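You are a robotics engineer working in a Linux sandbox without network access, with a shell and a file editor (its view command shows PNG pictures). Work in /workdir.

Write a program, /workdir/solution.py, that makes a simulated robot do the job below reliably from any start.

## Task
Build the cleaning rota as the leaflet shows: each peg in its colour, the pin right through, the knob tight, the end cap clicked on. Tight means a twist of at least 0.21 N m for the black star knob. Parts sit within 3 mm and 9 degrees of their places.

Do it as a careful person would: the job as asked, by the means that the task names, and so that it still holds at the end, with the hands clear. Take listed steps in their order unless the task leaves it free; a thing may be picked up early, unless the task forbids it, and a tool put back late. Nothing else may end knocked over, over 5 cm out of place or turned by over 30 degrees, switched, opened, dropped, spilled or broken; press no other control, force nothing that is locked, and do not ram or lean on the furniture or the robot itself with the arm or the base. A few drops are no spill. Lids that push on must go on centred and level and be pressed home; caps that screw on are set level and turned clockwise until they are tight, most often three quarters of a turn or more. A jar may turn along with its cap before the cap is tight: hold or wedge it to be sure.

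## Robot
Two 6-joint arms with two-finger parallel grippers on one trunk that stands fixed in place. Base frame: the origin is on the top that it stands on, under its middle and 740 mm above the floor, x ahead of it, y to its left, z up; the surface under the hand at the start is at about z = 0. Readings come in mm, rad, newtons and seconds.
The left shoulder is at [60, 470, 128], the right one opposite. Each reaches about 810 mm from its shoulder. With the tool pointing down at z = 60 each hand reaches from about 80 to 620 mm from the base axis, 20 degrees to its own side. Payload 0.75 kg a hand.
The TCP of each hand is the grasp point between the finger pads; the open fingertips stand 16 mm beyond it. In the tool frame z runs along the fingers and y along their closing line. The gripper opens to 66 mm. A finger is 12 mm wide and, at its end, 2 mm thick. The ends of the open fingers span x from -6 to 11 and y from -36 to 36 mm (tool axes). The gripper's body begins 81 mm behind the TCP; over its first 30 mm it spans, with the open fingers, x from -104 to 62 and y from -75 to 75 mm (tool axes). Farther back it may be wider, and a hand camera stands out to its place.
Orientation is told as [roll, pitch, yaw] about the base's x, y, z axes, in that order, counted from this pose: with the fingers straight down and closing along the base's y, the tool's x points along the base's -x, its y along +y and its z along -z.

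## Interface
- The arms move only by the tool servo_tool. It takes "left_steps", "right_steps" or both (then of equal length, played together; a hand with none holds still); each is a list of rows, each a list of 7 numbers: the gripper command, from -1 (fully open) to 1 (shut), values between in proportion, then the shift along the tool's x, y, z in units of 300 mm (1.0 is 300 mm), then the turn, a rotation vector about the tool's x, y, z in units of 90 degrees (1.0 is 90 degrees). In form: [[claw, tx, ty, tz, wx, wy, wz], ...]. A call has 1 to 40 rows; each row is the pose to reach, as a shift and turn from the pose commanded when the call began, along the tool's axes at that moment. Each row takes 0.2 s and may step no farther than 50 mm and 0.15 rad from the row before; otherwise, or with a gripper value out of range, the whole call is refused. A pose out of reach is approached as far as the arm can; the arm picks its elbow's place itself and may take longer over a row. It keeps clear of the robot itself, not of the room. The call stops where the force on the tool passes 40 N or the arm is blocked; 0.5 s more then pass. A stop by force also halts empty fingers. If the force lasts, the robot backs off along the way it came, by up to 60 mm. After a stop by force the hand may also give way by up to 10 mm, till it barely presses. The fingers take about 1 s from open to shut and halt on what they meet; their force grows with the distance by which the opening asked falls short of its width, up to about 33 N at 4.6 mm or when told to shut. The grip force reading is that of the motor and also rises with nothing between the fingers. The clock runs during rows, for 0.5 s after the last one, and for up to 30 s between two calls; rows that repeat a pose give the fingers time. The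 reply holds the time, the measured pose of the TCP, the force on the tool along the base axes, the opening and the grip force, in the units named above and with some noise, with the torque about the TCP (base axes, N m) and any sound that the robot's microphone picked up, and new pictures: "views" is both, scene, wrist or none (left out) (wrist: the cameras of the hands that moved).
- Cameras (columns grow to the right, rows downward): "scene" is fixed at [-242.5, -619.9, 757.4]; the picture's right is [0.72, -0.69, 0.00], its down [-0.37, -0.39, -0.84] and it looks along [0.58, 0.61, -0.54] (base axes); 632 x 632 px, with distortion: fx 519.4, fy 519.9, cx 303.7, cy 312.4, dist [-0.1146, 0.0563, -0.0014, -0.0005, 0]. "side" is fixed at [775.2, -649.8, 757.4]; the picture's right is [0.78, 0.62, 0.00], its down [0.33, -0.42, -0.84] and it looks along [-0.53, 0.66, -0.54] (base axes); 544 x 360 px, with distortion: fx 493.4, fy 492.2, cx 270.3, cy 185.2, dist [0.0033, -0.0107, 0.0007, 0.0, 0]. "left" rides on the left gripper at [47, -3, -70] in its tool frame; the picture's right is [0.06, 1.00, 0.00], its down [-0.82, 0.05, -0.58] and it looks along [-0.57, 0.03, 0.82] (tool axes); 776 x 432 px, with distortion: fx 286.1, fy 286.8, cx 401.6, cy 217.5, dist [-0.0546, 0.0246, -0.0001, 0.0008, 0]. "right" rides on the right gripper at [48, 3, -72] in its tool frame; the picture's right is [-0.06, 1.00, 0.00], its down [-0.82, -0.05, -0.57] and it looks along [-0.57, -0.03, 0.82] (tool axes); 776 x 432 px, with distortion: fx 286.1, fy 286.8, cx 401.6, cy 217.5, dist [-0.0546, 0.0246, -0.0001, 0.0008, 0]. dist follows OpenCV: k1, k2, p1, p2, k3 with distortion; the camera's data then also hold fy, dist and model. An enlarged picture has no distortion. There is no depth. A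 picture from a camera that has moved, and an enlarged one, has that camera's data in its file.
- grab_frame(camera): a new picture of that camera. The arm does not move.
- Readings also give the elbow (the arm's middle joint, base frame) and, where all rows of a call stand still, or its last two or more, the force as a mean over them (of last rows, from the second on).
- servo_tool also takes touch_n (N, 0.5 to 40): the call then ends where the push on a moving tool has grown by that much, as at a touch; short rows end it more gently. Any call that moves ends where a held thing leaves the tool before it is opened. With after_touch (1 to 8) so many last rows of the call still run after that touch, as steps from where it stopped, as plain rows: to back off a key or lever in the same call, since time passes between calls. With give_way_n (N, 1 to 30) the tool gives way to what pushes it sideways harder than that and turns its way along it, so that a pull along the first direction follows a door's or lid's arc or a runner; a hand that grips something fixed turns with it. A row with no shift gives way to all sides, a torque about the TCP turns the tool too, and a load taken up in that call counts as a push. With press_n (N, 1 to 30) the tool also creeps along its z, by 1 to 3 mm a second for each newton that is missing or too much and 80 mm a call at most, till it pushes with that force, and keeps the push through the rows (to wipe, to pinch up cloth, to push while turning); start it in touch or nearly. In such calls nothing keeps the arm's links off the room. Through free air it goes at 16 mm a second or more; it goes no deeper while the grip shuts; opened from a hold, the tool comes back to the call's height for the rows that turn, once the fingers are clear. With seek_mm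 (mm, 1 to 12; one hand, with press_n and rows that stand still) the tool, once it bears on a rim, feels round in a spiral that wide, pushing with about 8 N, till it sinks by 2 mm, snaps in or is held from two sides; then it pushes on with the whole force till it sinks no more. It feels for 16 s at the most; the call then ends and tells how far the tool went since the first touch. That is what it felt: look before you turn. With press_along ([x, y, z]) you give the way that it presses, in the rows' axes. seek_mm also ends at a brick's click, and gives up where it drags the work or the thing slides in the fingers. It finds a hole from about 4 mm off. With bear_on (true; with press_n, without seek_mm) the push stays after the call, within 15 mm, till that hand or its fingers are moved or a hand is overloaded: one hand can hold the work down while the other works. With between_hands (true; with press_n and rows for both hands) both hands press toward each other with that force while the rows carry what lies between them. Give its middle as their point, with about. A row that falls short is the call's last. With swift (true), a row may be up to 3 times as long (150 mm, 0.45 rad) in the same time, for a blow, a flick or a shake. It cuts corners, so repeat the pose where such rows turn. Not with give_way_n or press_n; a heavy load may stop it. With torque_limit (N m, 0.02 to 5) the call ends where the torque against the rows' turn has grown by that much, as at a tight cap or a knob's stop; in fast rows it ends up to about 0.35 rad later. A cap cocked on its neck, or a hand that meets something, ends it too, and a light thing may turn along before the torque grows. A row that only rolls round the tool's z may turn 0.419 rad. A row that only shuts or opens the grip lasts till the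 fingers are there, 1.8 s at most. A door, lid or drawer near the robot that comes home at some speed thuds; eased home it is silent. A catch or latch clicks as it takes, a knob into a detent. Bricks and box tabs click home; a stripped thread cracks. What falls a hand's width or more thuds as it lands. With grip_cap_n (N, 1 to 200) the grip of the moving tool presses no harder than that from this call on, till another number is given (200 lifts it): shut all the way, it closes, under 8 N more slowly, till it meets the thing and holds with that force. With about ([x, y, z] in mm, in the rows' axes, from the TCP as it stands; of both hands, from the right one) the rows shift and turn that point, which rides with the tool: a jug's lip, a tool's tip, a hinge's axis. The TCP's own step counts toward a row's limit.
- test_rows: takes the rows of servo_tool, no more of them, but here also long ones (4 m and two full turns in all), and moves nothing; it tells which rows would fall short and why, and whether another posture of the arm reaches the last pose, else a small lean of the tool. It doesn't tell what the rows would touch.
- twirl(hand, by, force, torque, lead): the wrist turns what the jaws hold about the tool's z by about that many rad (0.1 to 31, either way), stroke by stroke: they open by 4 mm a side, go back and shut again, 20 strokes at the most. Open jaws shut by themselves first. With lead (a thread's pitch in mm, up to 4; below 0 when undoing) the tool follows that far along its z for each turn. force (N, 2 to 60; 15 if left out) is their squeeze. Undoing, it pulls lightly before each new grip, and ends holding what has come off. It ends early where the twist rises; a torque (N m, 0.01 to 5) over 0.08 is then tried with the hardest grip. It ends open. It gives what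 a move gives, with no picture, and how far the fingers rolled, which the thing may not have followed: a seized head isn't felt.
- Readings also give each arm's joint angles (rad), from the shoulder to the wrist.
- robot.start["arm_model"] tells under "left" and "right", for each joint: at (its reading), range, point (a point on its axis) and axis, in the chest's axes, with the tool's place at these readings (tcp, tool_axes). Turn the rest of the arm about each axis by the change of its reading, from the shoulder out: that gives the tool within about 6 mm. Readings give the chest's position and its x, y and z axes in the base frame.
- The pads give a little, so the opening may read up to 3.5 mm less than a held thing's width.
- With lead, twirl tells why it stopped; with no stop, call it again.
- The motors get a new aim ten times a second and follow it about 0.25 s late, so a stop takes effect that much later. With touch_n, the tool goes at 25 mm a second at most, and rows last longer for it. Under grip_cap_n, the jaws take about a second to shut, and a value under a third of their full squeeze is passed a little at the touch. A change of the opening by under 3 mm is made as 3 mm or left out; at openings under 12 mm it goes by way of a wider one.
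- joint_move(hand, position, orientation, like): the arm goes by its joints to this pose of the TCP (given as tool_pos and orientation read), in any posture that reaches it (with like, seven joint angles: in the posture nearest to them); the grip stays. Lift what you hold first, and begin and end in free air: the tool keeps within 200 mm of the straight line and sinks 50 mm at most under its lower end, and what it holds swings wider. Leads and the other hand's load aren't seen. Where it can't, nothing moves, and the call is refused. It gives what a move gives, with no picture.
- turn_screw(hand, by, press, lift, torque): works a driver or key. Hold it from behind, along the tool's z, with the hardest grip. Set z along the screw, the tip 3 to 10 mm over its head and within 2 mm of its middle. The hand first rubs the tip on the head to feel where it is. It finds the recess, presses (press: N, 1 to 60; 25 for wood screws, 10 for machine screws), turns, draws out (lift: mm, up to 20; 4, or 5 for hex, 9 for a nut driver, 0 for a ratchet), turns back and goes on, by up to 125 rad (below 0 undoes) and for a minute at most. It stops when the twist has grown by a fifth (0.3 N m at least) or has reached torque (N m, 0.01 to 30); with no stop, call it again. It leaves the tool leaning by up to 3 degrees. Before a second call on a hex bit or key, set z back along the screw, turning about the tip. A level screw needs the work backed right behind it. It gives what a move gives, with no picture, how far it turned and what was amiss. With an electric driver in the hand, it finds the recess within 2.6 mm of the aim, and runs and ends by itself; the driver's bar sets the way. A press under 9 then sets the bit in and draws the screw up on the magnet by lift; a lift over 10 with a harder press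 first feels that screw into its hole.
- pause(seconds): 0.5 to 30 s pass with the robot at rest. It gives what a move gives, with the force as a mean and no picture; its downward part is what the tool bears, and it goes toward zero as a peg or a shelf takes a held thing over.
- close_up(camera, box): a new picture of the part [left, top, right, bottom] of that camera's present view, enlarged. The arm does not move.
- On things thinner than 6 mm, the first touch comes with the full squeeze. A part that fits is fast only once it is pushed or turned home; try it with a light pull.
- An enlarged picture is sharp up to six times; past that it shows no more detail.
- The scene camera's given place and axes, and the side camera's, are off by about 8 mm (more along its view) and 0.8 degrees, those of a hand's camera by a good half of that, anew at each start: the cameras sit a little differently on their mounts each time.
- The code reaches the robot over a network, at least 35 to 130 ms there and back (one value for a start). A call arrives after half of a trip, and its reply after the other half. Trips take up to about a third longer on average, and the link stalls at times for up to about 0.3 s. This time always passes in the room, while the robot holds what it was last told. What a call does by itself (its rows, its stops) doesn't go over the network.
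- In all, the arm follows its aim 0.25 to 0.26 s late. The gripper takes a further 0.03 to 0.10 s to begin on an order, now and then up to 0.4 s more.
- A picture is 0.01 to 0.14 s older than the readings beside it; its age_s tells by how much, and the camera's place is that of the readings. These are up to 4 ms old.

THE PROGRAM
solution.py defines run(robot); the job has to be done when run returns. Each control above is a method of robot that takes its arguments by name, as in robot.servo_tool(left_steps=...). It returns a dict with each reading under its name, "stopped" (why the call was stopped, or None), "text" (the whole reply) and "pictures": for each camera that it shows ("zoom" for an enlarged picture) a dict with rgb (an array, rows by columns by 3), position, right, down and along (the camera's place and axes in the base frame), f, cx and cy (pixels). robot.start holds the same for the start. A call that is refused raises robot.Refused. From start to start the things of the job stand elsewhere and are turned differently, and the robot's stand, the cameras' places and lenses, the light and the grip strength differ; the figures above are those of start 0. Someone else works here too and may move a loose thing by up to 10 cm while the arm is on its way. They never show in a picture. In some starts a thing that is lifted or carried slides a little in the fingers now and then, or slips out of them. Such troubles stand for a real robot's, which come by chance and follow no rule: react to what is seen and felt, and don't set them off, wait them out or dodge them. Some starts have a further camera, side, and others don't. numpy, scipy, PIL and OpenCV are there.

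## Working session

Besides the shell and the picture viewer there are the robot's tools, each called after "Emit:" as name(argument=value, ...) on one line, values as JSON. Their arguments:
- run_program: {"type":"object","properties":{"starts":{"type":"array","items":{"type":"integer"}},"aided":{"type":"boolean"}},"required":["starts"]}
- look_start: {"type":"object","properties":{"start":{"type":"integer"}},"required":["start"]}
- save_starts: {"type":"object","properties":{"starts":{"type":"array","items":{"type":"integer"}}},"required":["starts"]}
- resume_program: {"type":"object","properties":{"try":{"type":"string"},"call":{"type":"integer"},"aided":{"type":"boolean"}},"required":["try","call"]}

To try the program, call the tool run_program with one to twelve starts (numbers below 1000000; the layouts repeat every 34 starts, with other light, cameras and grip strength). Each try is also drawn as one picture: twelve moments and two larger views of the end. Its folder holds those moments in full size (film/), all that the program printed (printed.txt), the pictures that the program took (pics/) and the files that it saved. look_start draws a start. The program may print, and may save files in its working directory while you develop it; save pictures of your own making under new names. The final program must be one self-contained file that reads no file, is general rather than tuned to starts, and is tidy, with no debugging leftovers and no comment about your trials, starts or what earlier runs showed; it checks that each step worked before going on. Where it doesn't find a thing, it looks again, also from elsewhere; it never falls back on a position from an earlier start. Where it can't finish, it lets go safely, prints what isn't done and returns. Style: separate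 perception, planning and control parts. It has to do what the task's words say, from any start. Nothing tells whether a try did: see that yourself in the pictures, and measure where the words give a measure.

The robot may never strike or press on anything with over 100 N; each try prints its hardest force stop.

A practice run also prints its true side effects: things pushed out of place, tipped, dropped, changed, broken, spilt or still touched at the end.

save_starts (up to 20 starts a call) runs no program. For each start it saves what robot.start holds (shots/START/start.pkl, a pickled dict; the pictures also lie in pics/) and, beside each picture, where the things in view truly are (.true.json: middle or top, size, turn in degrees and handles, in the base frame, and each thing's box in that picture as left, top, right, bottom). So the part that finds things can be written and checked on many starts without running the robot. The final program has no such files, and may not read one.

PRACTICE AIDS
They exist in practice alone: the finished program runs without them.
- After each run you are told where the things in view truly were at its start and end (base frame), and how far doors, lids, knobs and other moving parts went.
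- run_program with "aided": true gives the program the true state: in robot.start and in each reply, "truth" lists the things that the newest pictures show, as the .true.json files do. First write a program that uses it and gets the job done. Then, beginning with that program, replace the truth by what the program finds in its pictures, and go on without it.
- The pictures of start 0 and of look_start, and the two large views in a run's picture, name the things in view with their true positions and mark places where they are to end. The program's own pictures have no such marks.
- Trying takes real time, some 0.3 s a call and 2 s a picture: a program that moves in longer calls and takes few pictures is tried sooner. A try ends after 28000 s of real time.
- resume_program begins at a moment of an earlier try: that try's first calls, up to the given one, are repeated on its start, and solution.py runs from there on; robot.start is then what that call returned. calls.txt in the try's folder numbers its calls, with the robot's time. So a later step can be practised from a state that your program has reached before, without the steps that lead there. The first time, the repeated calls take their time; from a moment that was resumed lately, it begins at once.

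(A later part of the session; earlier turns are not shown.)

```bash
cd /workdir; cat src/70_arm* src/30_views* src/25_kit*
```

```text
# ======================================================================================
# Control: one arm
# ======================================================================================

def reachable(angles):
    if not np.isfinite(angles).all():
        raise Setback("the pose is out of reach")
    return np.asarray(angles)


class Arm:
    """Drives one arm. Each joint sags under its load and trails its aim by a band of friction; the arm
    keeps track of where in that band each joint stands (slack) and aims past the goal accordingly."""

    WIDE = 66.0

    def __init__(self, robot, side):
        self.robot, self.side, self.sounds = robot, side, ""
        self.chain = Chain(robot.start["arm_model"][side], robot.start["chest position"])
        self.note(robot.start)
        picture = robot.start["pictures"][side]
        axes = Rotation.from_matrix(np.c_[picture["right"], picture["down"], picture["along"]])
        camera = pose(picture["position"], axes.as_matrix())
        self.hand = HandModel(self.chain, inverse(self.chain.forward(self.angles)) @ camera)
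        self.aim, self.slack, self.asked_opening = self.aim_for(self.angles), np.zeros(6), self.WIDE
        self.lack, self.glides = np.zeros(6), 0

    def note(self, reply):
        self.reply = reply  # DEV
        self.opening, self.push = reply[self.side + "_width"], reply[self.side + "_ft_force"][2]
        self.sounds += str(reply.get("heard") or "")
        self.angles = self.chain.read(*(reply[f"{self.side}_{key}"]
                                        for key in ("joint angles", "tool_pos", "orientation")))

    @property
    def tool(self):
        return self.hand.tool(self.angles)

    def band(self, angles):
        by_load = np.array([0, 1.4, 1.3, 0, 1.15, 0]) * abs(self.chain.load(angles))
        return 1e-3 * (np.array([2.2, 2, 1.85, 2.5, 2.9, 2.3]) + by_load)

    def aim_for(self, angles, slack=0.0):
        """What to aim at so that the joints come to rest at these angles."""
        return angles - 1e-3 * np.array([0, 2.4, 1.8, 3, 6, 0]) * self.chain.load(angles) + slack * self.band(angles)

    def rows(self, aims):
        steps = inverse(self.chain.forward(self.aim)) @ self.chain.forward(np.array(aims))
        claw = np.full(len(aims), 1 - 2 * min(self.asked_opening / self.WIDE, 1))
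        return np.c_[claw, steps[:, :3, 3] / 300, vector_of(steps[:, :3, :3]) / (np.pi / 2)].round(7).tolist()

    def send(self, control, aims, **arguments):
        """Gives the robot an order that leads through these aims. Returns whether a torque limit ended it."""
        try:
            reply = control(**arguments)
        except self.robot.Refused as refusal:
            raise Setback(refusal) from refusal
        self.note(reply)
        if stop := reply["stopped"] or "the arm fell short" * ("out of reach" in reply["text"]):
            TRACE("STOP", stop)  # DEV
            self.aim, self.slack = self.aim_for(self.angles), np.zeros(6)
            if "torque_limit" in arguments and "torque" in stop:
                return True
            raise Setback(stop)
        for aim in aims:
            self.aim, self.slack = aim, np.clip(self.slack + (aim - self.aim) / self.band(aim), -1, 1)
        return False

    def play(self, aims, **options):
        """Sends the arm through these joint aims, one to a row. Returns whether a torque limit ended it."""
        batches = np.split(reachable(aims), range(20, len(aims), 20))
        return any(self.send(self.robot.servo_tool, batch, **{self.side + "_steps": self.rows(batch)}, **options)
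                   for batch in batches)

    def glide(self, tool, point):
        """One short step down, made by the joints, which ends more exactly than a row. An order that
        turns the tool scatters more, so the later steps only bring one point of the tool to its place.
        From step to step, the arm learns what its aims lack."""
        def eased(new, old):
            return new if turns else shifted(old, apply(new, point) - apply(old, point))

        def outcome():
            pull = self.chain.solve(order) - self.lack - self.aim_for(self.angles)
            return self.angles + pull - np.clip(pull, -band, band)

        turns = self.glides < 3 or length(vector_of(tool[:3, :3] @ self.tool[:3, :3].T)) > 0.02
        goal, ahead = reachable(self.hand.solve(shifted(eased(tool, self.tool), np.outer([0, -20], UP))))
        slack, band = np.clip((ahead - self.angles) / 1.2e-3, -1, 1), self.band(goal)
        order = eased(self.chain.forward(self.aim_for(goal, slack) + self.lack), self.chain.forward(self.aim))
        for _ in range(2):
            order = shifted(order, 0.7 * (apply(tool, point) - apply(self.hand.tool(outcome()), point)))
        aim, expected, like = reachable(self.chain.solve(order)), outcome(), np.zeros(7)
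        like[Chain.JOINTS] = aim * self.chain.sign
        self.send(self.robot.joint_move, [aim], hand=self.side, position=order[:3, 3].tolist(), like=like.tolist(),
                  orientation=Rotation.from_matrix(order[:3, :3] @ TOOL_DOWN).as_euler("xyz").tolist())
        self.glides += 1
        self.lack += (expected - self.angles) / min(self.glides, 8)

    def look(self):
        reply = self.robot.servo_tool(**{self.side + "_steps": self.rows([self.aim])}, views="wrist")
        self.note(reply)
        return View(reply["pictures"][self.side], self.hand, self.angles, self.opening)

    def close_up(self, view, point):
        """An enlarged view of what the latest view shows round a point."""
        half = view.size // 6
        middle = view.project(point).clip(half, view.size - half).astype(int)
        left, top, right, bottom = box = np.r_[middle - half, middle + half].tolist()
        picture = self.robot.close_up(camera=self.side, box=box)["pictures"]["zoom"]
        enlarged = View(picture, self.hand, self.angles, self.opening)
        enlarged.exposure = enlarged.rgb.mean() / view.rgb[top:bottom, left:right].mean()
        return enlarged

    def set_fingers(self, opening):
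        self.asked_opening = opening
        self.play([self.aim] * 2)

    def ease(self):
        """Stops pressing on whatever the hand touches."""
        self.play([self.aim_for(self.angles)] * 2)
        self.slack = np.zeros(6)

    def roll(self, angle, sink=0.0, **options):
        """Turns the last joint, while the tool sinks by so much."""
        change = np.linalg.solve(self.chain.jacobian(self.angles), [0, 0, -sink, 0, 0, 0]) + [0, 0, 0, 0, 0, angle]
        return self.play(self.aim + np.outer(np.linspace(0.05, 1, 20), change), **options)

    def travel(self, route):
        """Follows straight lines between joint waypoints through free air, easing in and out."""
        path = [self.angles]
        for goal in reachable(route):
            tools = self.chain.forward(np.linspace(path[-1], goal, 11))
            steps = inverse(tools[:-1]) @ tools[1:]
            count = 10 * max(length(steps[:, :3, 3]).max() / 34, length(vector_of(steps[:, :3, :3])).max() / 0.105)
            path += list(np.linspace(path[-1], goal, int(count) + 2)[1:])
        path = [(2 * path[0] + path[1]) / 3, *path[1:-1], (path[-2] + 3 * path[-1]) / 4, path[-1], path[-1]]
        last, way, slack, aims = self.angles, np.zeros(6), self.slack, []
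        for angles in path:
            moves = abs(angles - last) > 1e-3
            way, last = np.where(moves, np.sign(angles - last), way), np.where(moves, angles, last)
            slack = np.clip(slack + way, -1, 1)
            aims.append(self.aim_for(last, slack))
        self.play(aims)
        self.aim, self.lack, self.glides = self.aim_for(self.angles, self.slack), np.zeros(6), 0

    def straight(self, shift, point, count):
        """Poses to aim at, none of them turned, that move a point of the tool in equal steps."""
        angles, slack, goals = self.angles, self.slack, [self.chain.forward(self.aim)]
        for _ in range(count):
            band, jacobian = self.band(angles), self.chain.jacobian(angles, point)
            per_mm, order = np.linalg.inv(jacobian)[:, :3], np.zeros(3)
            for _ in range(40):
                pull = slack * band + per_mm @ order
                moved = pull - np.clip(pull, -band, band)
                order += 0.7 * (self.hand.as_read(shift) / count - jacobian[:3] @ moved)
            angles, slack = angles + moved, (pull - moved) / band
            goals.append(shifted(goals[-1], order))
        return goals

    def slide(self, shift, point=PAD, step=12.0):
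        """Moves a point of the tool along a straight line, as far as the arm reaches."""
        start, *goals = self.straight(shift, point, int(length(shift) / step) + 1)
        # The motors ignore a row of about a millimetre, so a small one goes by a detour.
        order = (goals[-1] - start)[:3, 3]
        detour = [shifted(start, -1.4 * unit(order))] if length(order) < 1.4 else []
        aims = [aim for aim in self.chain.solve(np.array(detour + goals)) if self.chain.stretch(aim) < 0.997]
        if aims:
            self.play(aims + aims[-1:])

    def approach(self, point, target):
        """Slides a point of the tool slowly to a target. A sideways miss as small as the arm's own
        scatter is corrected only in part. Returns what is left to go."""
        miss = target - apply(self.tool, point)
        share = 1 - 0.2 / (0.2 + length(miss[:2]) ** 2)
        self.slide(miss * [share, share, 1], point, 4)
        return target - apply(self.tool, point)

# ======================================================================================
# Perception: hand cameras and their calibration
# ======================================================================================

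class HandModel:
    """Where a hand and its camera truly are for given joint readings."""

    SPREAD = np.r_[np.radians([1, 0.5, 0.5, 2.5, 1.5, 2.5]), np.radians([0, 0.02, 0.05, 0.1, 0.1, 0]),
                   3, 3, 6, np.radians([0.35, 0.35, 0.35]), 2, 2, 1, np.radians([0.4, 0.4, 0])]

    def __init__(self, chain, mount):
        self.chain, self.given_mount = chain, mount
        self.adjust(np.zeros(len(self.SPREAD)))

    def adjust(self, errors):
        """Takes the errors of joints, sag, camera mount and arm base, in units of SPREAD."""
        self.errors = errors
        self.offset, self.sag, shift, turn, slide, lean = np.split(errors * self.SPREAD, [6, 12, 15, 18, 21])
        self.mount = self.given_mount @ pose(shift, rot_of(turn))
        self.base = turned(pose(slide), rot_of(lean), self.chain.shoulder)

    def tool(self, angles):
        return self.base @ self.chain.forward(angles + self.offset + self.sag * self.chain.load(angles))

    def camera(self, angles):
        return self.tool(angles) @ self.mount

    def as_read(self, shift):
        """A true shift, in the axes that the readings are given in."""
        return shift @ self.base[:3, :3] @ rot(2, self.offset[0])

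    def solve(self, tool):
        angles = self.chain.solve(inverse(self.base) @ tool) - self.offset
        return angles - self.sag * self.chain.load(angles)


class View:
    """One undistorted picture of a hand's camera, with the readings it was taken at."""

    def __init__(self, picture, hand, read, opening):
        self.hand, self.read, self.opening, self.exposure = hand, read, opening, 1.0
        self.focal = np.array([picture["f"], picture.get("fy", picture["f"])])
        self.centre = np.array([picture["cx"], picture["cy"]]) - 0.5
        self.rgb = np.ascontiguousarray(picture["rgb"], np.uint8)
        self.size = np.array(self.rgb.shape[1::-1])
        if picture.get("dist") is not None:
            lens = np.vstack([np.c_[np.diag(self.focal), self.centre], UP])
            maps = cv2.initUndistortRectifyMap(lens, np.array(picture["dist"], float), None, lens,
                                               tuple(self.size), cv2.CV_32FC1)
            self.rgb = cv2.remap(self.rgb, *maps, cv2.INTER_CUBIC, borderMode=cv2.BORDER_REPLICATE)
        self.locate()

    def locate(self):
        self.tool = self.hand.tool(self.read)
        self.camera = self.tool @ self.hand.mount
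        self.eye = self.camera[:3, 3]
        fingers = self.cover(apply(self.tool, finger_pieces(self.opening)))
        self.free = cv2.dilate(fingers, None, iterations=int(2 + self.focal[0] / 200)) == 0
        self.free[[0, 1, -2, -1]] = self.free[:, [0, 1, -2, -1]] = False

    def cover(self, pieces):
        """The mask of the pixels that show these convex pieces."""
        mask = np.zeros(self.rgb.shape[:2], np.uint8)
        for corners in pieces:
            cv2.fillConvexPoly(mask, cv2.convexHull(np.rint(self.project(corners)).astype(np.int32)), 1)
        return mask

    def specks(self):
        """Rays, sizes and descriptors of the small marks in the picture."""
        sift = cv2.SIFT_create(900, contrastThreshold=0.025, enable_precise_upscale=True)
        keys, marks = sift.detectAndCompute(cv2.cvtColor(self.rgb, cv2.COLOR_RGB2GRAY),
                                            self.free.astype(np.uint8))
        spots = np.array([(*key.pt, key.size) for key in keys]).reshape(-1, 3)
        small = spots[:, 2] < 10
        rays = self.local_rays(spots[small, :2])
        return rays, spots[small, 2] * rays[:, 2] ** 1.5, unit(np.sqrt(marks[small])) if keys else None

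    def edges(self):
        """For each pixel, its edge's doubled direction, scaled up to 127 by how plain the edge is."""
        tones = np.log(cv2.GaussianBlur(self.rgb.astype(np.float32), (0, 0), 0.7) + 30)
        tones += tones - tones.mean(2, keepdims=True)
        dx, dy = (cv2.Sobel(tones, -1, *order, scale=1 / 8) for order in ((1, 0), (0, 1)))
        doubled = np.dstack([(dx * dx - dy * dy).sum(2), (2 * dx * dy).sum(2)])
        size = length(doubled)
        return (127 * doubled / (cv2.dilate(size, None) * 0.3 + size * 0.7 + 0.05 ** 2)[..., None]).astype(np.int8)

    def labels(self):
        return name_colours(self.rgb, self.hand.table * self.exposure)

    def shows(self, middle, radius):
        """About how much of a ball is in the picture and clear of the fingers."""
        around = middle + radius * np.vstack([np.zeros(3), np.eye(3), -np.eye(3)]) * 0.7
        return (read_at(self.free, self.project(around)) & (self.depth(around) > 30)).mean()

    def depth(self, points):
        return (points - self.eye) @ self.camera[:3, 2]

    def project(self, points):
        local = (points - self.eye) @ self.camera[:3, :3]
        return local[..., :2] / np.maximum(local[..., 2:], 5.0) * self.focal + self.centre

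    def local_rays(self, pixels):
        flat = (pixels - self.centre) / self.focal
        return unit(np.concatenate([flat, np.ones(flat.shape[:-1] + (1,))], -1))

    def at_height(self, pixels, z):
        rays = self.local_rays(pixels) @ self.camera[:3, :3].T
        return self.eye + rays * (z - self.eye[2]) / np.minimum(rays[..., 2:], -0.05)


class Ties:
    """Pairs of rays from two views that show the same speck of texture."""

    def __init__(self, views):
        self.views = views
        specks = [(k, *view.specks) for k, view in enumerate(views) if len(view.specks[0]) > 10]
        found = []
        for (a, rays_a, sizes_a, marks_a), (b, rays_b, sizes_b, marks_b) in itertools.combinations(specks, 2):
            if 30 < length(views[a].eye - views[b].eye) < 600:
                gap = 1 - marks_a @ marks_b.T
                best, (first, second) = gap.argmin(1), np.partition(gap, 1, axis=1)[:, :2].T
                good = (first < 0.55 * second) & (gap.argmin(0)[best] == np.arange(len(best)))
                found.append((np.tile([a, b], (good.sum(), 1)),
                              np.stack([rays_a[good], rays_b[best[good]]], 1),
                              sizes_a[good] / sizes_b[best[good]]))
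        self.which, self.rays, self.growth = map(np.concatenate, zip(*found))

    def cameras(self):
        return np.array([view.hand.camera(view.read) for view in self.views])

    def cross(self, cameras):
        """Where each pair of rays meets, by which angle they miss, how well they fix the
        point's height (rad per mm) and whether the point is believable."""
        eyes = cameras[self.which, :3, 3]
        a, b = np.einsum("nkij,nkj->kni", cameras[self.which, :3, :3], self.rays)
        base, normal = eyes[:, 1] - eyes[:, 0], np.cross(a, b)
        off_a, off_b = np.cross(base, a), np.cross(base, b)
        miss = (base * normal).sum(1) / np.hypot(length(off_a), length(off_b))
        far_a, far_b = ((off * normal).sum(1) / (normal ** 2).sum(1) for off in (off_b, off_a))
        points = (eyes.sum(1) + far_a[:, None] * a + far_b[:, None] * b) / 2
        sound = ((np.minimum(far_a, far_b) > 100) & (np.maximum(far_a, far_b) < 900) & (points[:, 2] > -80)
                 & (abs(np.log(abs(self.growth * far_a / far_b))) < 0.55))
        return points, miss, length(normal) / np.hypot(far_a, far_b), sound


def calibrate(hands, views, board=None):
    """Fits the hand models so that all views agree with each other and with the height of the
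    board's sheet. Returns the points that the views share."""
    ties, nudge = Ties(views), 1e-3

    def cross(errors):
        for hand, share in zip(hands, np.split(errors, len(hands))):
            hand.adjust(share)
        return ties.cross(ties.cameras())

    errors = np.concatenate([hand.errors for hand in hands])
    for scale in np.geomspace(0.05 if board is None else 0.004, 0.001, 7):
        points, miss, grip, sound = cross(errors)
        level = sound & (abs(points[:, 2] - BOARD_TOP) < 8) & (board is not None)
        if board is not None:
            level &= (abs(apply(inverse(board), points)[:, :2]) < 105).all(1)
        tries = [cross(errors + step) for step in nudge * np.eye(len(errors) + 1)[:, 1:]]
        tries = np.array([np.r_[t[1][sound], (grip * (t[0][:, 2] - BOARD_TOP))[level]] for t in tries])
        slopes, change = (tries[1:] - tries[0]) / nudge, 0 * errors
        for _ in range(12):
            weighted = slopes * 0.2 * scale ** 2 / (scale ** 2 + (tries[0] + change @ slopes) ** 2) ** 2
            change = -np.linalg.solve(weighted @ slopes.T + np.eye(len(errors)), weighted @ tries[0] + errors)
        errors = errors + change
    points, miss, grip, sound = cross(errors)
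    for view in views:
        view.locate()
    return points[sound & (abs(miss) < 0.0015) & (grip > 3e-4)]


SEATS = {"rack": RACK_HOLES, "stand": [8 * UP], "block": [5.5 * UP]}
TIGHT = 0.21            # N m
THREAD = 0.2            # mm that the knob sinks per rad
LOBE = np.pi / 4        # from one grip on the star knob to the next


@dataclasses.dataclass(eq=False)
class Part(Thing):
    name: str
    shape: Shape
    tilts: tuple = (0,)                 # attitudes that it may be found in, in degrees from upright
    holder: str = None                  # the holder that is made for it
    goal: tuple = (0, 0, 0)             # its built place, on the board
    entry: float = 0.0                  # how far above that place it begins to engage
    drop: float = 0.0                   # how far above that place it is let go
    dive: float = 0.0                   # the angle by which it goes in corner first
    guides: tuple = ("board",)          # what takes it, and what else it passes through
    width: float = 0.0                  # between the fingers
    hold: tuple = (0, 0, 0)             # the lowest point that the fingertips reach
    lead: float = 0.0                   # how far from there, toward the hand's camera, it is taken
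    pitch: int = 30                     # by how many degrees the fingers may point off its axis
    yaws: tuple = ()                    # the closing directions that suit it, unless it is round
    play: tuple = (0.7, 0.7, 1.5, 1.5, 1.5, 1.5)    # how it may shift and turn (degrees) once it is built
    care: float = 0.1                   # how much it matters that the arm moves exactly to fit it
    match: float = 0.25                 # the least score of a fit that shows it in its built place
    place: np.ndarray = None
    handled: bool = False               # it has been picked up
    built: bool = False                 # it sits on the board
    done: bool = False                  # and is fastened, if it has to be
    setbacks: int = 0
    refuted: tuple = ()                 # spots where a closer look did not show it

    @property
    def postures(self):
        return [self.shape.resting(tilt) for tilt in self.tilts]

    @property
    def is_peg(self):
        return self.holder == "rack"

    @property
    def host(self):
        return self.guides[0]

    @property
    def captive(self):
        """Whether it goes in too deep to be jolted out again."""
        return self.entry > 20

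    def doubts(self, spot):
        return sum(length((spot - refuted)[..., :2]) < 12 for refuted in self.refuted)


def make_parts():
    """The parts in the leaflet's order."""
    pegs = [Part(paint + " peg", PEGS[paint], (0, 90, 180), "rack", ring + 22 * UP, entry=16, drop=1.4,
                 guides=("disc",), width=21, hold=21 * UP, pitch=180, care=1) for paint, ring in zip(COLOURS, RINGS)]
    return [
        Part("spacer", SPACER, goal=18 * UP, entry=92, drop=14, width=32, hold=1.2 * UP, match=0.15),
        Part("disc", DISC, goal=26 * UP, entry=84, drop=1, width=29, hold=14 * UP, pitch=15,
             yaws=tuple(np.arange(22.5, 360, 45)), play=(0.8, 0.8, 0.7, 0.2, 0.2, 2.5), match=0.4),
        Part("pointer", POINTER, goal=54 * UP, entry=56, drop=0.3, width=22, hold=(0, -16, 1.2), yaws=(90, -90),
             play=(0.6, 0.6, 1, 3.5, 1.5, 3.5)),
        Part("pin", PIN, (84.5, 180, 38, 60), "block", LOCK + 19 * UP, entry=43, drop=6,
             guides=("board", "disc", "pointer"), width=16, hold=44.5 * UP, pitch=137),
        *pegs,
        Part("collar", COLLAR, (0, 90), goal=62 * UP, entry=48, drop=4, width=19, hold=4 * UP, pitch=137),
        Part("knob", KNOB, (0, 90), goal=82 * UP, entry=28, drop=8, width=29, hold=2.5 * UP, pitch=60,
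             play=(0.5, 0.5, 3, 1, 1, 0)),
        Part("cap", CAP, (0, 90, 180), goal=101.5 * UP, entry=8.5, drop=1.5, width=16, hold=2 * UP, pitch=143),
        Part("plate", PLATE, (0, 90), "stand", SLOT, entry=15, drop=1, dive=0.1,
             width=6, hold=27 * UP, lead=14, pitch=45, yaws=(0, 180))]
```

```bash
cd /workdir; ls runs/046_start72 | head; grep -n "CAP" runs/046_start72/trace.txt; awk '$1>=1630' runs/046_start72/trace.txt | cut -c1-200 | head -90
```

```text
calls.txt
film
film.png
fits.pkl
log.pkl
pics
printed.txt
solution.py
state.pkl
trace.txt
1060:1640 CAP left 0.0 0.2  t2711 cpu209
1634 STOP stopped in row 4 (left hand): the torque grew by the amount asked; the commanded pose is now the measured one
1634   twist 0.5 True -0.1 -0.12 26.6 [0.3 -0.5 1.3] [-0.7 0.2 -0.6] knob 327 146 89 y-135 t0 board 337 146 55 y-88 t0
1640   track knob  #626 s0.59 v0.81 [-0.1 -0.1 -0.9 -0.4 -0.1 0]
1640   hole red peg #627 s0.53 v1.00
1640 CAP left 0.0 0.2  t2711 cpu209
1643   track cap  #628 s0.90 v0.74 [-0.1 0.2 0 0 0 0]
1648   shut 14.8 [-0.1 0.7 -0.8] [0.1 0.2 0.6]
1650   held #629 s0.85 v0.35 [0.1 -0.3 -0.3 0 0.8 0] or #630 s0.83 v0.36 [-0.1 -0.2 0.1 0.1 3.0 0]
1652   held #631 s0.79 v0.35 [0.1 0.1 -0.3 0.1 0.4 0] or #632 s0.80 v0.35 [-0.1 0 0.2 0.1 2.1 0]
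1652   track board  #633 s0.79 v0.29 [0.1 -0.2 -0.1 0 0.1 -0.1]
1653   down 20.5 -0.53 0.16 -0.22 4.9
1654   down 17.5 0.55 -0.10 -0.19 4.0
1655   down 14.5 0.03 -0.12 0.41 4.3
1657   held #634 s0.78 v0.35 [0.1 0 -0.1 0 0.1 0] or #635 s0.77 v0.36 [-0.4 0 1.0 0 3.4 0]
1657   track board  #636 s0.79 v0.28 [0.1 -0.1 0.3 0 0 0.1]
1658   down 12.0 0.54 0.11 1.44 1.1
1659   down 10.3 -0.02 -0.09 0.96 1.4
1660   down 7.5 0.05 -0.05 1.16 3.6
1661   down 5.5 0.04 -0.05 0.68 2.5
1662   down 3.0 -0.03 -0.45 0.45 2.9
1663   down 1.5 0.10 -0.44 0.48 4.2
1666   track cap  #637 s0.87 v0.73 [-0.3 0.2 0.4 -0.3 1.0 -0.2]
1668   track board  #638 s0.76 v0.28 [0.0 0.1 -0.2 0 0 0]
1673   press [-1.3 -0.7 1.6] [3.0 -3.6 11.4]
1674   press [-1.3 -0.7 1.6] [2.6 -1.8 10.7]
1675   press [-1.2 -0.9 1.4] [2.3 -2.3 14.9]
1676   press [-1.4 -1.0 1.4] [2.1 -1.5 15.0]
1677   press [-1.4 -1.5 1.1] [1.0 0.3 15.7]
1678   press [-1.7 -2.2 0.6] [0.3 -0.2 16.7]
1679   press [-1.9 -2.4 0.6] [1.2 -0.1 17.7]
1680   press [-1.8 -2.5 0.6] [-0.4 0.2 21.8]
1681   press [-1.8 -2.6 0.6] [0.1 0.1 22.8]
1682   press [-1.7 -2.7 0.6] [0.0 1.6 25.6]
1683   press [-1.7 -2.7 0.6] [-3.6 3.7 27.4]
1684   press [-1.6 -2.7 0.5] [-2.4 3.6 30.8]
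1685   press [-1.3 -2.8 0.7] [-3.8 3.6 32.6]
1686   press [-1.1 -3.0 0.7] [-4.1 5.1 35.6]
1690   track cap  #639 s0.81 v0.74 [-0.8 0.1 0.8 0.9 2.9 0.2]
1690 PLATE left 37.0 1.2  t2771 cpu210
1693   track plate  #640 s0.64 v0.57 [-0.7 -0.1 0.3 0 0 0]
1698   shut 4.8 [3.0 -1.1 -2.5] [1.2 -0.8 4.2]
1700   held #641 s0.73 v0.65 [0.1 0 -0.2 0 -1.5 0] or #642 s0.78 v0.66 [-0.8 0 4.0 0 3.6 0]
1702   held #643 s0.63 v0.65 [0.0 0 -0.1 0 0.1 0] or #644 s0.63 v0.65 [-4.3 0 -0.1 0 3.4 0]
1702   track board  #645 s0.78 v0.18 [-0.5 0.6 0.4 0 0 0]
1703   down 27 1.18 0.45 0.63 -0.1
1704   down 24 -0.35 -1.59 1.42 0.9
1705   down 21 -0.02 -0.76 0.78 4.2
1707   held #646 s0.64 v0.65 [0 0 0.1 0 0.1 0] or #647 s0.70 v0.66 [-6.2 0 0.1 0 5.0 0]
1707   track board  #648 s0.81 v0.19 [0.2 0 0.2 0 0 0]
1708   down 18.5 1.01 -0.99 2.01 0.1
1709   down 16.8 0.71 -0.69 0.48 2.8
1710   down 15.9 -0.47 -0.02 -0.06 4.0
1711   down 14 -0.12 0.34 -0.16 4.5
1712   down 12 0.14 0.45 -0.47 3.7
1713   down 9.5 0.96 -1.62 1.95 1.4
1714   down 5.2 -0.16 -0.67 0.20 4.1
1715   down 1.0 -0.06 -0.05 -0.08 3.2
1718   track plate  #649 s0.62 v0.57 [-0.3 -0.4 -0.3 -0.9 -0.1 -0.2]
1726   track board  #650 s0.74 v1.22 [0.1 -0.4 -1.1 0 0 0]
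1726   track spacer  #651 s0.00 v0.00 [0.0 0 0 0 0 0]
1726   track disc  #652 s0.76 v1.72 [-0.1 0 -0.1 0 0 -0.3]
1726   track pointer  #653 s0.81 v1.36 [0.4 -0.9 -1.6 -8.0 2.1 -1.3]
1726   track pin  #654 s0.66 v1.52 [-0.1 -0.5 0.7 0.4 -0.1 -0.1]
1726   track red peg  #655 s0.61 v1.61 [0.1 0 -0.1 0.1 -0.2 0.2]
1726   track orange peg  #656 s0.56 v1.70 [0.1 0 -0.1 -0.1 0.1 -0.2]
1726   track yellow peg  #657 s0.62 v1.45 [0.1 0.1 -0.1 0.1 0 0]
1726   track green peg  #658 s0.64 v1.72 [0.1 0 -0.2 0.1 0 -0.4]
1726   track blue peg  #659 s0.63 v1.53 [-0.2 0.1 -0.4 0.1 0.3 0.1]
1726   track purple peg  #660 s0.55 v1.53 [0.0 -0.1 -0.5 0.2 -0.2 -0.1]
1726   track black peg  #661 s0.54 v1.73 [-0.3 -0.2 -0.6 -0.4 0.1 0.2]
1726   track white peg  #662 s0.45 v1.56 [-0.1 0 0 0 0.1 0.2]
1726   track collar  #663 s0.00 v0.00 [0.0 0 0 0 0 0]
1726   track knob  #664 s0.56 v2.03 [0.2 0 0.6 -0.3 -0.2 0]
1726   track cap  #665 s0.79 v2.22 [1.2 0.1 -1.5 -1.5 -1.1 0.3]
1726   track plate  #666 s0.71 v0.80 [-0.4 0.9 -0.3 -0.2 -0.1 -0.2]
1728 END cpu 214 mem 752
```

```bash
cd /workdir; cat dev/lib.py; cat dev/trace.py; cat dev/t111.py
```

```text
import glob,os,sys,time
def TRACE(*a): pass
for f in sorted(glob.glob('/workdir/src/*.py')): exec(compile(open(f).read(),f,'exec'))
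from common import *
np.set_printoptions(precision=2,suppress=True,linewidth=170)
def mkhands(d):
    H={}
    for h in ('left','right'):
        c=Chain(d['arm_model'][h],d['chest position'])
        q=c.read(d[h+'_joint angles'],d[h+'_tool_pos'],d[h+'_orientation']);p=d['pictures'][h]
        H[h]=HandModel(c,inverse(c.forward(q))@pose(p['position'],Rotation.from_matrix(np.c_[p['right'],p['down'],p['along']]).as_matrix()))
    return H
def loadrun(run,tags=None):
    L=pickle.load(open(f'/workdir/runs/{run}/log.pkl','rb'));H=mkhands(L[0][2])
    files={c:sorted(glob.glob(f'/workdir/runs/{run}/pics/*_{c}.png'),key=lambda f:int(os.path.basename(f).split('_')[0])) for c in ('left','right','zoom','scene','side')}
    V=[];last=None
    for c in files:
        k=sum(c in r['pictures'] for _,_,r,_ in L);files[c]=files[c][len(files[c])-k:] if k else []
    for n,(name,kw,r,tag) in enumerate(L):
        if 'left_tool_pos' in r: last=r
        for c,p in r['pictures'].items():
            f=files[c].pop(0) if files[c] else None;h=kw['camera'] if c=='zoom' else c
            if f and h in H and (tags is None or tag in tags) and name!='start':
                q=H[h].chain.read(last[h+'_joint angles'],last[h+'_tool_pos'],last[h+'_orientation'])
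                v=View(dict(p,rgb=np.array(Image.open(f))[...,:3]),H[h],q,last[h+'_width']);v.tag=tag;v.side=h;v.file=f;v.call=n;v.zoom=c=='zoom';v.exposure=.77 if v.zoom else 1;V.append(v)
    return L,H,V
class Past:
    """A finished run: views and state by trace call."""
    def __init__(s,run):
        s.run=run;s.L=pickle.load(open(f'/workdir/runs/{run}/log.pkl','rb'));s.S=pickle.load(open(f'/workdir/runs/{run}/state.pkl','rb'));s.maps=s.S.pop('maps');s.H=mkhands(s.L[0][2])
        for h,(e,t) in zip(s.H.values(),s.S[max(s.S)]['hands']): h.adjust(e);h.table=t
        files={c:sorted(glob.glob(f'/workdir/runs/{run}/pics/*_{c}.png'),key=lambda f:int(os.path.basename(f).split('_')[0])) for c in ('left','right','zoom')}
        for c in files:
            k=sum(c in r['pictures'] for _,_,r,_ in s.L[1:]);files[c]=files[c][len(files[c])-k:] if k else []
        s.pics={};last=None
        for n,(name,kw,r,tag) in list(enumerate(s.L))[1:]:
            if 'left_tool_pos' in r: last=r
            for c,p in r['pictures'].items():
                if c in files: s.pics[n]=(files[c].pop(0),kw['camera'] if c=='zoom' else c,p,last,c=='zoom')
        s.T=[l.split() for l in open(f'/workdir/runs/{run}/trace.txt') if l[:1].isdigit()]
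    def view(s,n):
        f,h,p,r,z=s.pics[n];H=s.H[h]
        v=View(dict(p,rgb=np.array(Image.open(f))[...,:3]),H,H.chain.read(r[h+'_joint angles'],r[h+'_tool_pos'],r[h+'_orientation']),r[h+'_width']);v.call=n;v.exposure=.77 if z else 1;return v
    def scene(s,n):
        sc=Scene(make_parts(),[h.chain.shoulder for h in s.H.values()]);S=s.S[n]
        for p in sc.parts+sc.holders+[sc.board]: vars(p).update(S['parts'][p.name])
        sc.fixed,sc.clutter=([Thing(Shape([Solid(c) for c in cs]),pl) for cs,pl in S[k]] for k in ('fixed','clutter'));sc.bare,sc.tidy=(m.astype(float) for m in s.maps);return sc
def drawfit(fit,v,size=384,zoom=1.3):
    m=apply(fit.place,fit.shape.middle);c=v.project(m);r=min(330,max(20,zoom*fit.shape.radius*v.focal[0]/max(v.depth(m),30)));k=size/2/r
    im=cv2.warpAffine(v.rgb,np.array([[k,0,size/2-k*c[0]],[0,k,size/2-k*c[1]]]),(size,size),flags=cv2.INTER_CUBIC)
    for p in v.project(Outline(fit.shape,fit.place,v,fit.screens).points): cv2.circle(im,tuple(int(a) for a in np.rint((p-c)*k+size/2)),0 if k<1.5 else 1,(255,0,255),-1)
    return im
def surveys(*pats):
    """run[:k] patterns -> (Past, call, views, scene, truth by name)"""
    L=[]
    for pat in pats:
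        pat,_,ks=pat.partition(':')
        L+=[(os.path.basename(os.path.dirname(d)),ks or '0') for d in sorted(glob.glob('/workdir/runs/%s/state.pkl'%pat))]
    k0=os.environ.get('HALF')
    for run,ks in (L if k0 is None else L[int(k0)::2]):
        P=Past(run);sv=[(int(t[0]),int(t[2])) for t in P.T if t[1]=='SURVEY']
        for k,(n,m) in enumerate(sv):
            if ks!='a' and str(k) not in ks: continue
            T={t['name']:t for j in range(n+1) for t in P.L[j][2].get('truth',[])}
            yield P,n,[P.view(j) for j in [j for j in P.pics if j<=n][-m:]],P.scene(min(j for j in P.S if j>=n and P.S[j]['parts']['board']['place'] is not None)),T
def tops(fits,k=2):
    o=[]
    for f in sorted(fits,key=lambda f:-f.score):
        if all(length((f.place-g.place)[:2,3])>25 for g in o): o.append(f)
    return o[:k]

import pickle as _pk, time as _tm, traceback as _tb, os as _os, resource as _rs
from PIL import Image as _Im
TAG = ['']
_T = open('trace.txt', 'w'); _N = [0]; _ST = {}; _FITS = []
def _draw(fit, v, size=256):
    m = apply(fit.place, fit.shape.middle); c = v.project(m); r = min(330, max(20, 1.5*fit.shape.radius*v.focal[0]/max(v.depth(m), 30))); k = size/2/r
    c = np.clip(c, [r*.5, r*.5], v.size-r*.5)
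    im = cv2.warpAffine(v.rgb, np.array([[k, 0, size/2-k*c[0]], [0, k, size/2-k*c[1]]]), (size, size), flags=cv2.INTER_CUBIC)
    for p in v.project(Outline(fit.shape, fit.place, v, fit.screens).points): cv2.circle(im, tuple(int(a) for a in np.rint((p-c)*k+size/2)), 0 if k < 1.5 else 1, (255, 0, 255), -1)
    return im
def _fmt(a):
    if isinstance(a, Fit):
        _N[0] += 1
        if a.views:
            im = _draw(a, a.views[-1]); cv2.putText(im, '%d %.2f' % (_N[0], a.score), (3, 14), 0, 0.5, (0, 255, 255)); _FITS.append((_N[0], cv2.imencode('.jpg', im)[1], a.guess, a.place, [getattr(v, 'call', 0) for v in a.views]))
        return '#%d s%.2f v%.2f' % (_N[0], a.score, a.seen)
    if isinstance(a, (float, np.floating)): return '%.1f' % a
    if isinstance(a, np.ndarray): return '['+' '.join('%.1f' % x for x in a.ravel()).replace('-0.0', '0').replace(' 0.0', ' 0')+']'
    return str(a)
def TRACE(*a): _T.write('%d %s\n' % (len(LOG.log)-1, ' '.join(map(_fmt, a)))); _T.flush()
def _plain(th): return [s.corners for s in th.shape.solids], th.place
def STATE(b):
    sc = b.scene
    _ST[len(LOG.log)-1] = _pk.loads(_pk.dumps(dict(call=len(LOG.log)-1, arm=b.arms.index(b.arm),
        arms=[dict(aim=a.aim, slack=a.slack, asked_opening=a.asked_opening) for a in b.arms],
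        load=b.load and (b.held.name, b.load.place), hands=[(h.errors, getattr(h, 'table', None)) for h in b.hands],
        parts={p.name: {k: v for k, v in vars(p).items() if k in ('place', 'score', 'built', 'done', 'handled', 'refuted', 'setbacks')} for p in sc.parts+sc.holders+[sc.board]},
        fixed=[_plain(t) for t in sc.fixed], clutter=[_plain(t) for t in sc.clutter])))
    _ST['maps'] = sc.bare, sc.tidy
    return 't%.0f cpu%.0f' % (b.arm.reply['t'], _tm.process_time())
def RESUME(b):
    if _RES is None: return False
    S, maps = _RES['state'], _RES['maps']; sc = b.scene
    for a, d, (e, t) in zip(b.arms, S['arms'], S['hands']): a.note(LOG.now); vars(a).update(d); a.hand.adjust(e); a.hand.table = t
    b.arm = b.arms[S['arm']]
    for p in sc.parts+sc.holders+[sc.board]: vars(p).update(S['parts'][p.name])
    sc.fixed, sc.clutter = ([Thing(Shape([Solid(c) for c in cs]), pl) for cs, pl in S[k]] for k in ('fixed', 'clutter'))
    if S.get('load'): b.held = sc.named[S['load'][0]]; b.load = Load(b.held.shape, S['load'][1]); b.span = b.held.width
    b.calibrated = True; b.surveys = 1
    if not _RES.get('survey'):
        def skip():
            del b.survey, b.free_hand
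            if b.held: b.insert(b.held)
        b.survey = skip; b.free_hand = lambda: None
    sc.foreign = Votes.footprint([t.shape.corners for t in sc.clutter if t.middle[1] < -120])
    sc.bare, sc.tidy = (m.astype(float) for m in maps)
    return True
_B = []; _bi = Builder.__init__
def _binit(s, *a): _bi(s, *a); _B.append(s)
Builder.__init__ = _binit
_vi = View.__init__
def _vinit(s, *a): _vi(s, *a); s.call = len(LOG.log)-1
View.__init__ = _vinit
class _Log:
    def __init__(s, robot):
        s._r = robot; s.now = s.start = robot.start; s.Refused = robot.Refused
        if _RES: s.start = _RES['start']
        s.log = [('start', {}, s._strip(s.start), '')]
    def _strip(s, r):
        d = {k: v for k, v in r.items() if k != 'pictures'}
        d['pictures'] = {c: {k: v for k, v in p.items() if k != 'rgb'} for c, p in r.get('pictures', {}).items()}
        d['wall'] = _tm.time(); d['cpu'] = _tm.process_time()
        return d
    def __getattr__(s, name):
        f = getattr(s._r, name)
        def g(**kw):
            if _B: STATE(_B[0])
            r = f(**kw); s.log.append((name, kw, s._strip(r), TAG[0]))
            for k in r:
                if 'sound' in k or 'hear' in k: TRACE('SOUND', r[k])
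            return r
        return g
_run = run
def run(robot):
    global LOG, _RES
    _RES = None
    if robot.start['t'] > 1:
        import base64, zlib
        _RES = _pk.loads(zlib.decompress(base64.b64decode(_RESUME[min(_RESUME, key=lambda k: length(np.subtract(k, [*robot.start["left_tool_pos"], *robot.start["right_tool_pos"], robot.start["t"]])))])))
    LOG = _Log(robot)
    try: _run(LOG)
    except Exception: print(_tb.format_exc()[-400:]); TRACE('CRASH', _tb.format_exc())
    finally:
        TRACE('END cpu %.0f mem %d' % (_tm.process_time(), _rs.getrusage(0).ru_maxrss/1024))
        _pk.dump(LOG.log, open('log.pkl', 'wb')); _ST['maps'] = [m.astype(np.float16) for m in _ST['maps']]; _pk.dump(_ST, open('state.pkl', 'wb')); _pk.dump(_FITS, open('fits.pkl', 'wb'))
from lib import *
# true minus believed offset of held knob/collar/cap from the post, tool axes
NM={'knob':'black star knob','collar':'tall collar','cap':'end cap','spacer':'flat spacer'}
out={k:[] for k in NM}
for d in sorted(sum((glob.glob('/workdir/runs/%s/state.pkl'%p) for p in sys.argv[1:]),[])):
    run=d.split('/')[-2];P=Past(run);E={k:[] for k in NM};att={k:0 for k in NM}
    for t in P.T:
        if t[1]!='down': continue
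        n=int(t[0]);S=P.S.get(n) or P.S[n-1]
        if not S['load'] or S['load'][0] not in NM: continue
        nm=S['load'][0];part=[p for p in make_parts() if p.name==nm][0];h=float(t[2])
        if h==part.entry-1: att[nm]+=1
        if h>part.entry+4 or h<part.entry-2: continue
        T={x['name']:x for x in P.L[n][2].get('truth',[])};side=('left','right')[S['arm']];H=P.H[side];r=P.L[n][2]
        if NM[nm] not in T or 'rota board' not in T: continue
        tool=H.tool(H.chain.read(r[side+'_joint angles'],r[side+'_tool_pos'],r[side+'_orientation']));B=T['rota board']
        true=np.array(T[NM[nm]]['centre'])-(np.array(B['centre'])+rot(2,np.radians(B['yaw']))@[0,-10,-55])
        bel=apply(tool@S['load'][1],part.shape.middle)-S['parts']['board']['place'][:3,3];x=unit(tool[:3,0]*[1,1,0])
        E[nm].append(np.r_[np.array([x,np.cross(UP,x),UP])@(true-bel),np.degrees(np.arctan2(S['load'][1][0,2],-S['load'][1][2,2])),T[NM[nm]]['tilt']])
    for k in NM:
        if E[k]: out[k].append((run[1:3]+'_'+run[9:],att[k],np.mean(E[k],0)))
for k in NM:
    if out[k]:
        A=np.array([o[2] for o in out[k]]);print(k,len(A),A.mean(0),A.std(0),'attempts',[o[1] for o in out[k]])
for o in out['knob']: print(*o)
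```

```bash
cd /workdir; for r in runs/039* runs/040* runs/041* runs/046*; do python3 - $r <<'E'
import sys
r=sys.argv[1];T=[l.split() for l in open(r+'/trace.txt') if l[:1].isdigit()]
c=[int(t[0]) for t in T if t[1]=='CAP']
if c:
    n=c[-1];e=[int(t[0]) for t in T if t[1]=='PLATE' and int(t[0])>n];e=e[0] if e else 1e9
    P=[t for t in T if t[1]=='press' and n<=int(t[0])<=e];S=[(t[0],t[2]) for t in T if t[1]=='SOUND' and n<=int(t[0])<=e]
    K=[t for t in T if t[1]=='track' and t[2]=='cap' and n<=int(t[0])<=e]
    print(r[5:],len(P),S,' '.join(P[0][2:]) if P else '','|',' '.join(P[-1][:1]+P[-1][2:]) if P else '','|',' '.join(K[-2][6:]),' '.join(K[-1][6:]))
E
done; grep SOUND runs/046_start72/trace.txt
```

```text
039_start21 5 [('722', 'snap')] [0.9 -0.4 1.7] [1.2 0.3 4.3] | 722 [1.1 -0.4 -0.2] [-3.7 1.3 22.5] | [-0.1 0.3 -0.2 -0.2 0.6 0.2] [-0.2 -0.2 0.2 0.2 -0.3 0]
039_start23 5 [('772', 'snap')] [0.9 0.3 1.4] [1.6 0 9.9] | 772 [1.2 0.6 0.2] [-4.4 4.3 23.1] | [-0.5 -0.2 0.7 0 0.4 -0.1] [0.3 0.2 -1.3 -0.9 -1.7 0]
039_start24 4 [('802', 'snap')] [0.4 0.1 1.0] [0.0 -0.2 5.7] | 802 [0.9 0.5 -0.1] [-2.9 0.6 15.5] | v0.74 [-0.6 -0.6 1.9 0.3 0.2 1.8] [0.7 0.4 -3.1 -0.3 -0.3 0]
039_start25 3 [('744', 'snap')] [1.0 0 1.3] [0.9 0.4 10.0] | 744 [0.9 0.2 0.1] [-1.9 1.1 16.6] | [-0.2 0.4 -0.3 -0.8 0.2 0.1] [-0.3 -0.2 0.5 -0.4 -0.1 0]
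039_start26 6 [('854', 'snap')] [-1.0 0.2 4.2] [-0.1 -0.2 4.7] | 854 [-1.4 0.1 -0.3] [0.0 0.3 15.9] | v0.74 [0.0 1.1 3.7 0.6 -0.4 -0.1] [-0.2 -0.2 0.2 0.4 -1.4 0]
039_start28 6 [('1006', 'snap')] [0.7 0.3 1.9] [1.3 -1.2 9.3] | 1006 [0.6 0.3 0.7] [-0.9 0.3 19.4] | [-0.9 0.2 0.3 0.2 -0.3 0] [0.6 0 -0.6 0.5 0.7 0.8]
039_start30 6 [('931', 'snap')] [0.8 0.6 0.9] [0.6 -0.5 7.9] | 931 [0.8 0.3 0.1] [-1.9 2.7 18.6] | [-0.5 -0.3 -0.4 0.2 -0.3 0] [-0.1 -0.2 0.6 -1.0 0.2 0.1]
040_start10 9 [('1001', 'snap')] [0.6 -0.1 1.1] [0.3 -0.9 5.2] | 1001 [1.6 -0.5 0.1] [-3.0 2.1 20.8] | [-0.2 0.2 0.4 -0.3 1.3 -0.2] [-0.5 -0.1 -0.2 0.2 1.1 0.2]
040_start11 6 [('963', 'snap')] [-0.4 0.1 1.5] [2.0 -0.2 4.2] | 963 [0.3 -0.3 -0.2] [-2.7 1.5 23.0] | [-0.3 -0.3 0.8 -0.1 0 0.1] [-0.2 -0.3 0.5 0 0.1 0.1]
040_start12 10 [('865', 'snap')] [0.0 0.1 1.9] [0.7 -1.0 4.2] | 865 [0.2 -0.2 -0.3] [-2.0 2.9 22.5] | [-0.1 0.3 0.8 0.6 0.7 -0.1] [-0.4 0.3 -0.8 -0.6 0 0]
040_start18 7 [('873', 'snap')] [1.4 0.5 2.5] [0.4 -1.4 4.2] | 873 [3.4 0.7 0.2] [-0.1 0.6 16.0] | [0.3 0.2 -0.5 0.3 -1.5 -0.3] [-0.2 -0.1 -0.2 0 0.8 -0.8]
040_start31 7 [('1377', 'snap')] [0.5 -0.1 1.3] [1.8 -4.4 8.7] | 1377 [0.2 -0.1 -0.2] [-0.8 -1.0 18.2] | [0.5 0.2 0.5 0.6 0.2 -0.1] [0.1 0.3 0.1 0.5 0.4 0]
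040_start32 5 [('785', 'snap')] [1.1 0.2 1.2] [1.4 -1.2 7.9] | 785 [1.0 0 0.1] [-0.3 1.2 20.2] | [-0.5 0.1 -0.2 -0.3 0.2 0] [-0.3 0.1 -0.3 -0.3 0.6 -0.3]
040_start33 3 [('837', 'snap')] [-0.5 0.2 1.1] [1.5 -2.5 4.5] | 837 [-0.3 -0.1 -0.1] [0.5 -0.1 9.0] | [0 0.4 0.7 -0.2 -0.1 0] [-0.1 -0.1 0.4 0.4 -0.2 0.2]
041_start36 9 [('1042', 'snap')] [0.8 0 1.1] [3.7 -4.8 13.1] | 1042 [1.0 0.3 -0.1] [-2.6 2.3 19.8] | [-0.1 0.5 -0.3 0.2 0.5 0.1] [-0.4 0 0 0.2 -0.1 0.1]
041_start45 5 [('886', 'snap')] [-0.3 -0.2 2.2] [0.9 -0.3 4.5] | 886 [0.0 -0.4 0.1] [-2.6 1.1 18.8] | [-0.2 -0.3 0.7 0.6 0 0.1] [0 0.2 -1.4 -0.7 -0.8 0.3]
041_start47 7 [('896', 'snap')] [0.5 -0.3 2.0] [2.2 -2.4 10.5] | 896 [0.4 0.2 1.0] [-0.6 0.9 21.2] | [-0.2 0.5 -0.5 -0.7 -0.3 -0.1] [-0.2 -0.2 0.6 0.2 0.4 -0.1]
041_start50 3 [('1125', 'snap')] [0.8 -0.5 1.7] [3.0 -4.3 12.2] | 1125 [0.8 -0.7 0.7] [1.4 -3.2 13.6] | [-0.1 0.5 0.1 -0.4 0.4 -0.2] [-0.6 0.5 -0.9 -0.8 -0.4 -0.1]
041_start53 9 [('944', 'snap')] [-0.2 0.1 2.1] [0.7 -1.3 5.4] | 944 [0.3 -0.2 -0.3] [-1.5 2.9 22.8] | [0.0 0.4 -0.1 0.1 -1.5 -0.1] [0 -0.4 -0.8 1.2 1.8 -0.2]
041_start60 5 [('1260', 'snap')] [0.6 -0.7 1.7] [1.6 -1.3 10.1] | 1260 [0.4 -0.8 0.6] [-1.3 4.3 19.0] | [0.2 0 -0.1 0.1 0.2 0] [0.1 0.1 0.1 1.0 -1.2 0]
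041_start65 5 [('895', 'snap')] [1.1 -0.1 1.1] [0.8 -1.9 7.4] | 895 [1.0 0 0.1] [0.4 -1.7 15.9] | [0.5 0.1 -0.5 0.6 0.2 0] [0.3 0.2 0.1 1.0 0.4 -0.1]
046_start104 8 [('882', 'snap')] [-0.1 -0.6 1.4] [3.2 -4.2 8.9] | 882 [-0.7 -0.6 0.4] [0.1 0.1 18.8] | [-0.2 0.2 0 -0.1 0.2 -0.3] [-0.4 0.1 -0.8 -0.6 0.3 0.1]
046_start113 3 [('1003', 'snap')] [0.1 0 1.6] [-0.5 0.4 8.4] | 1003 [0.1 -0.1 0.5] [-1.0 2.3 17.3] | [0.0 0.2 0.2 -0.3 0.7 0.1] [-0.3 -0.1 0.3 0.3 -0.1 0]
046_start133 6 [('1873', 'snap')] [0.3 -0.1 1.6] [1.1 -1.0 6.3] | 1873 [0.4 -0.1 0.5] [0.7 0 15.9] | [-0.1 0 0 -0.3 0.4 0] [0.0 0.4 -0.1 1.1 0.8 0.1]
046_start72 14 [] [-1.3 -0.7 1.6] [3.0 -3.6 11.4] | 1686 [-1.1 -3.0 0.7] [-4.1 5.1 35.6] | [-0.3 0.2 0.4 -0.3 1.0 -0.2] [-0.8 0.1 0.8 0.9 2.9 0.2]
046_start75 4 [('949', 'snap')] [-0.1 0.5 1.6] [0.7 -1.1 11.0] | 949 [0.6 0.1 0.7] [-1.6 1.8 20.8] | [0.1 -0.3 -0.5 0.1 -0.8 0.4] [0.0 0.1 -1.1 0.9 0.2 0.1]
046_start86 6 [('915', 'snap')] [0.5 0.1 1.4] [-0.4 -1.4 5.8] | 915 [0.9 0 0.2] [-1.9 2.1 21.1] | [-0.2 -0.2 -0.1 0.4 -0.7 0] [0.1 0 0.1 -1.1 -0.8 0]
046_start95 4 [('1449', 'snap')] [0.7 -0.5 0.8] [0.3 -1.6 5.9] | 1449 [0.8 -0.7 -0.3] [0.3 0.4 16.0] | [0.3 0.2 -0.4 -1.0 0.4 0.2] [-0.4 0 -1.2 -0.2 -0.7 -0.1]
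```

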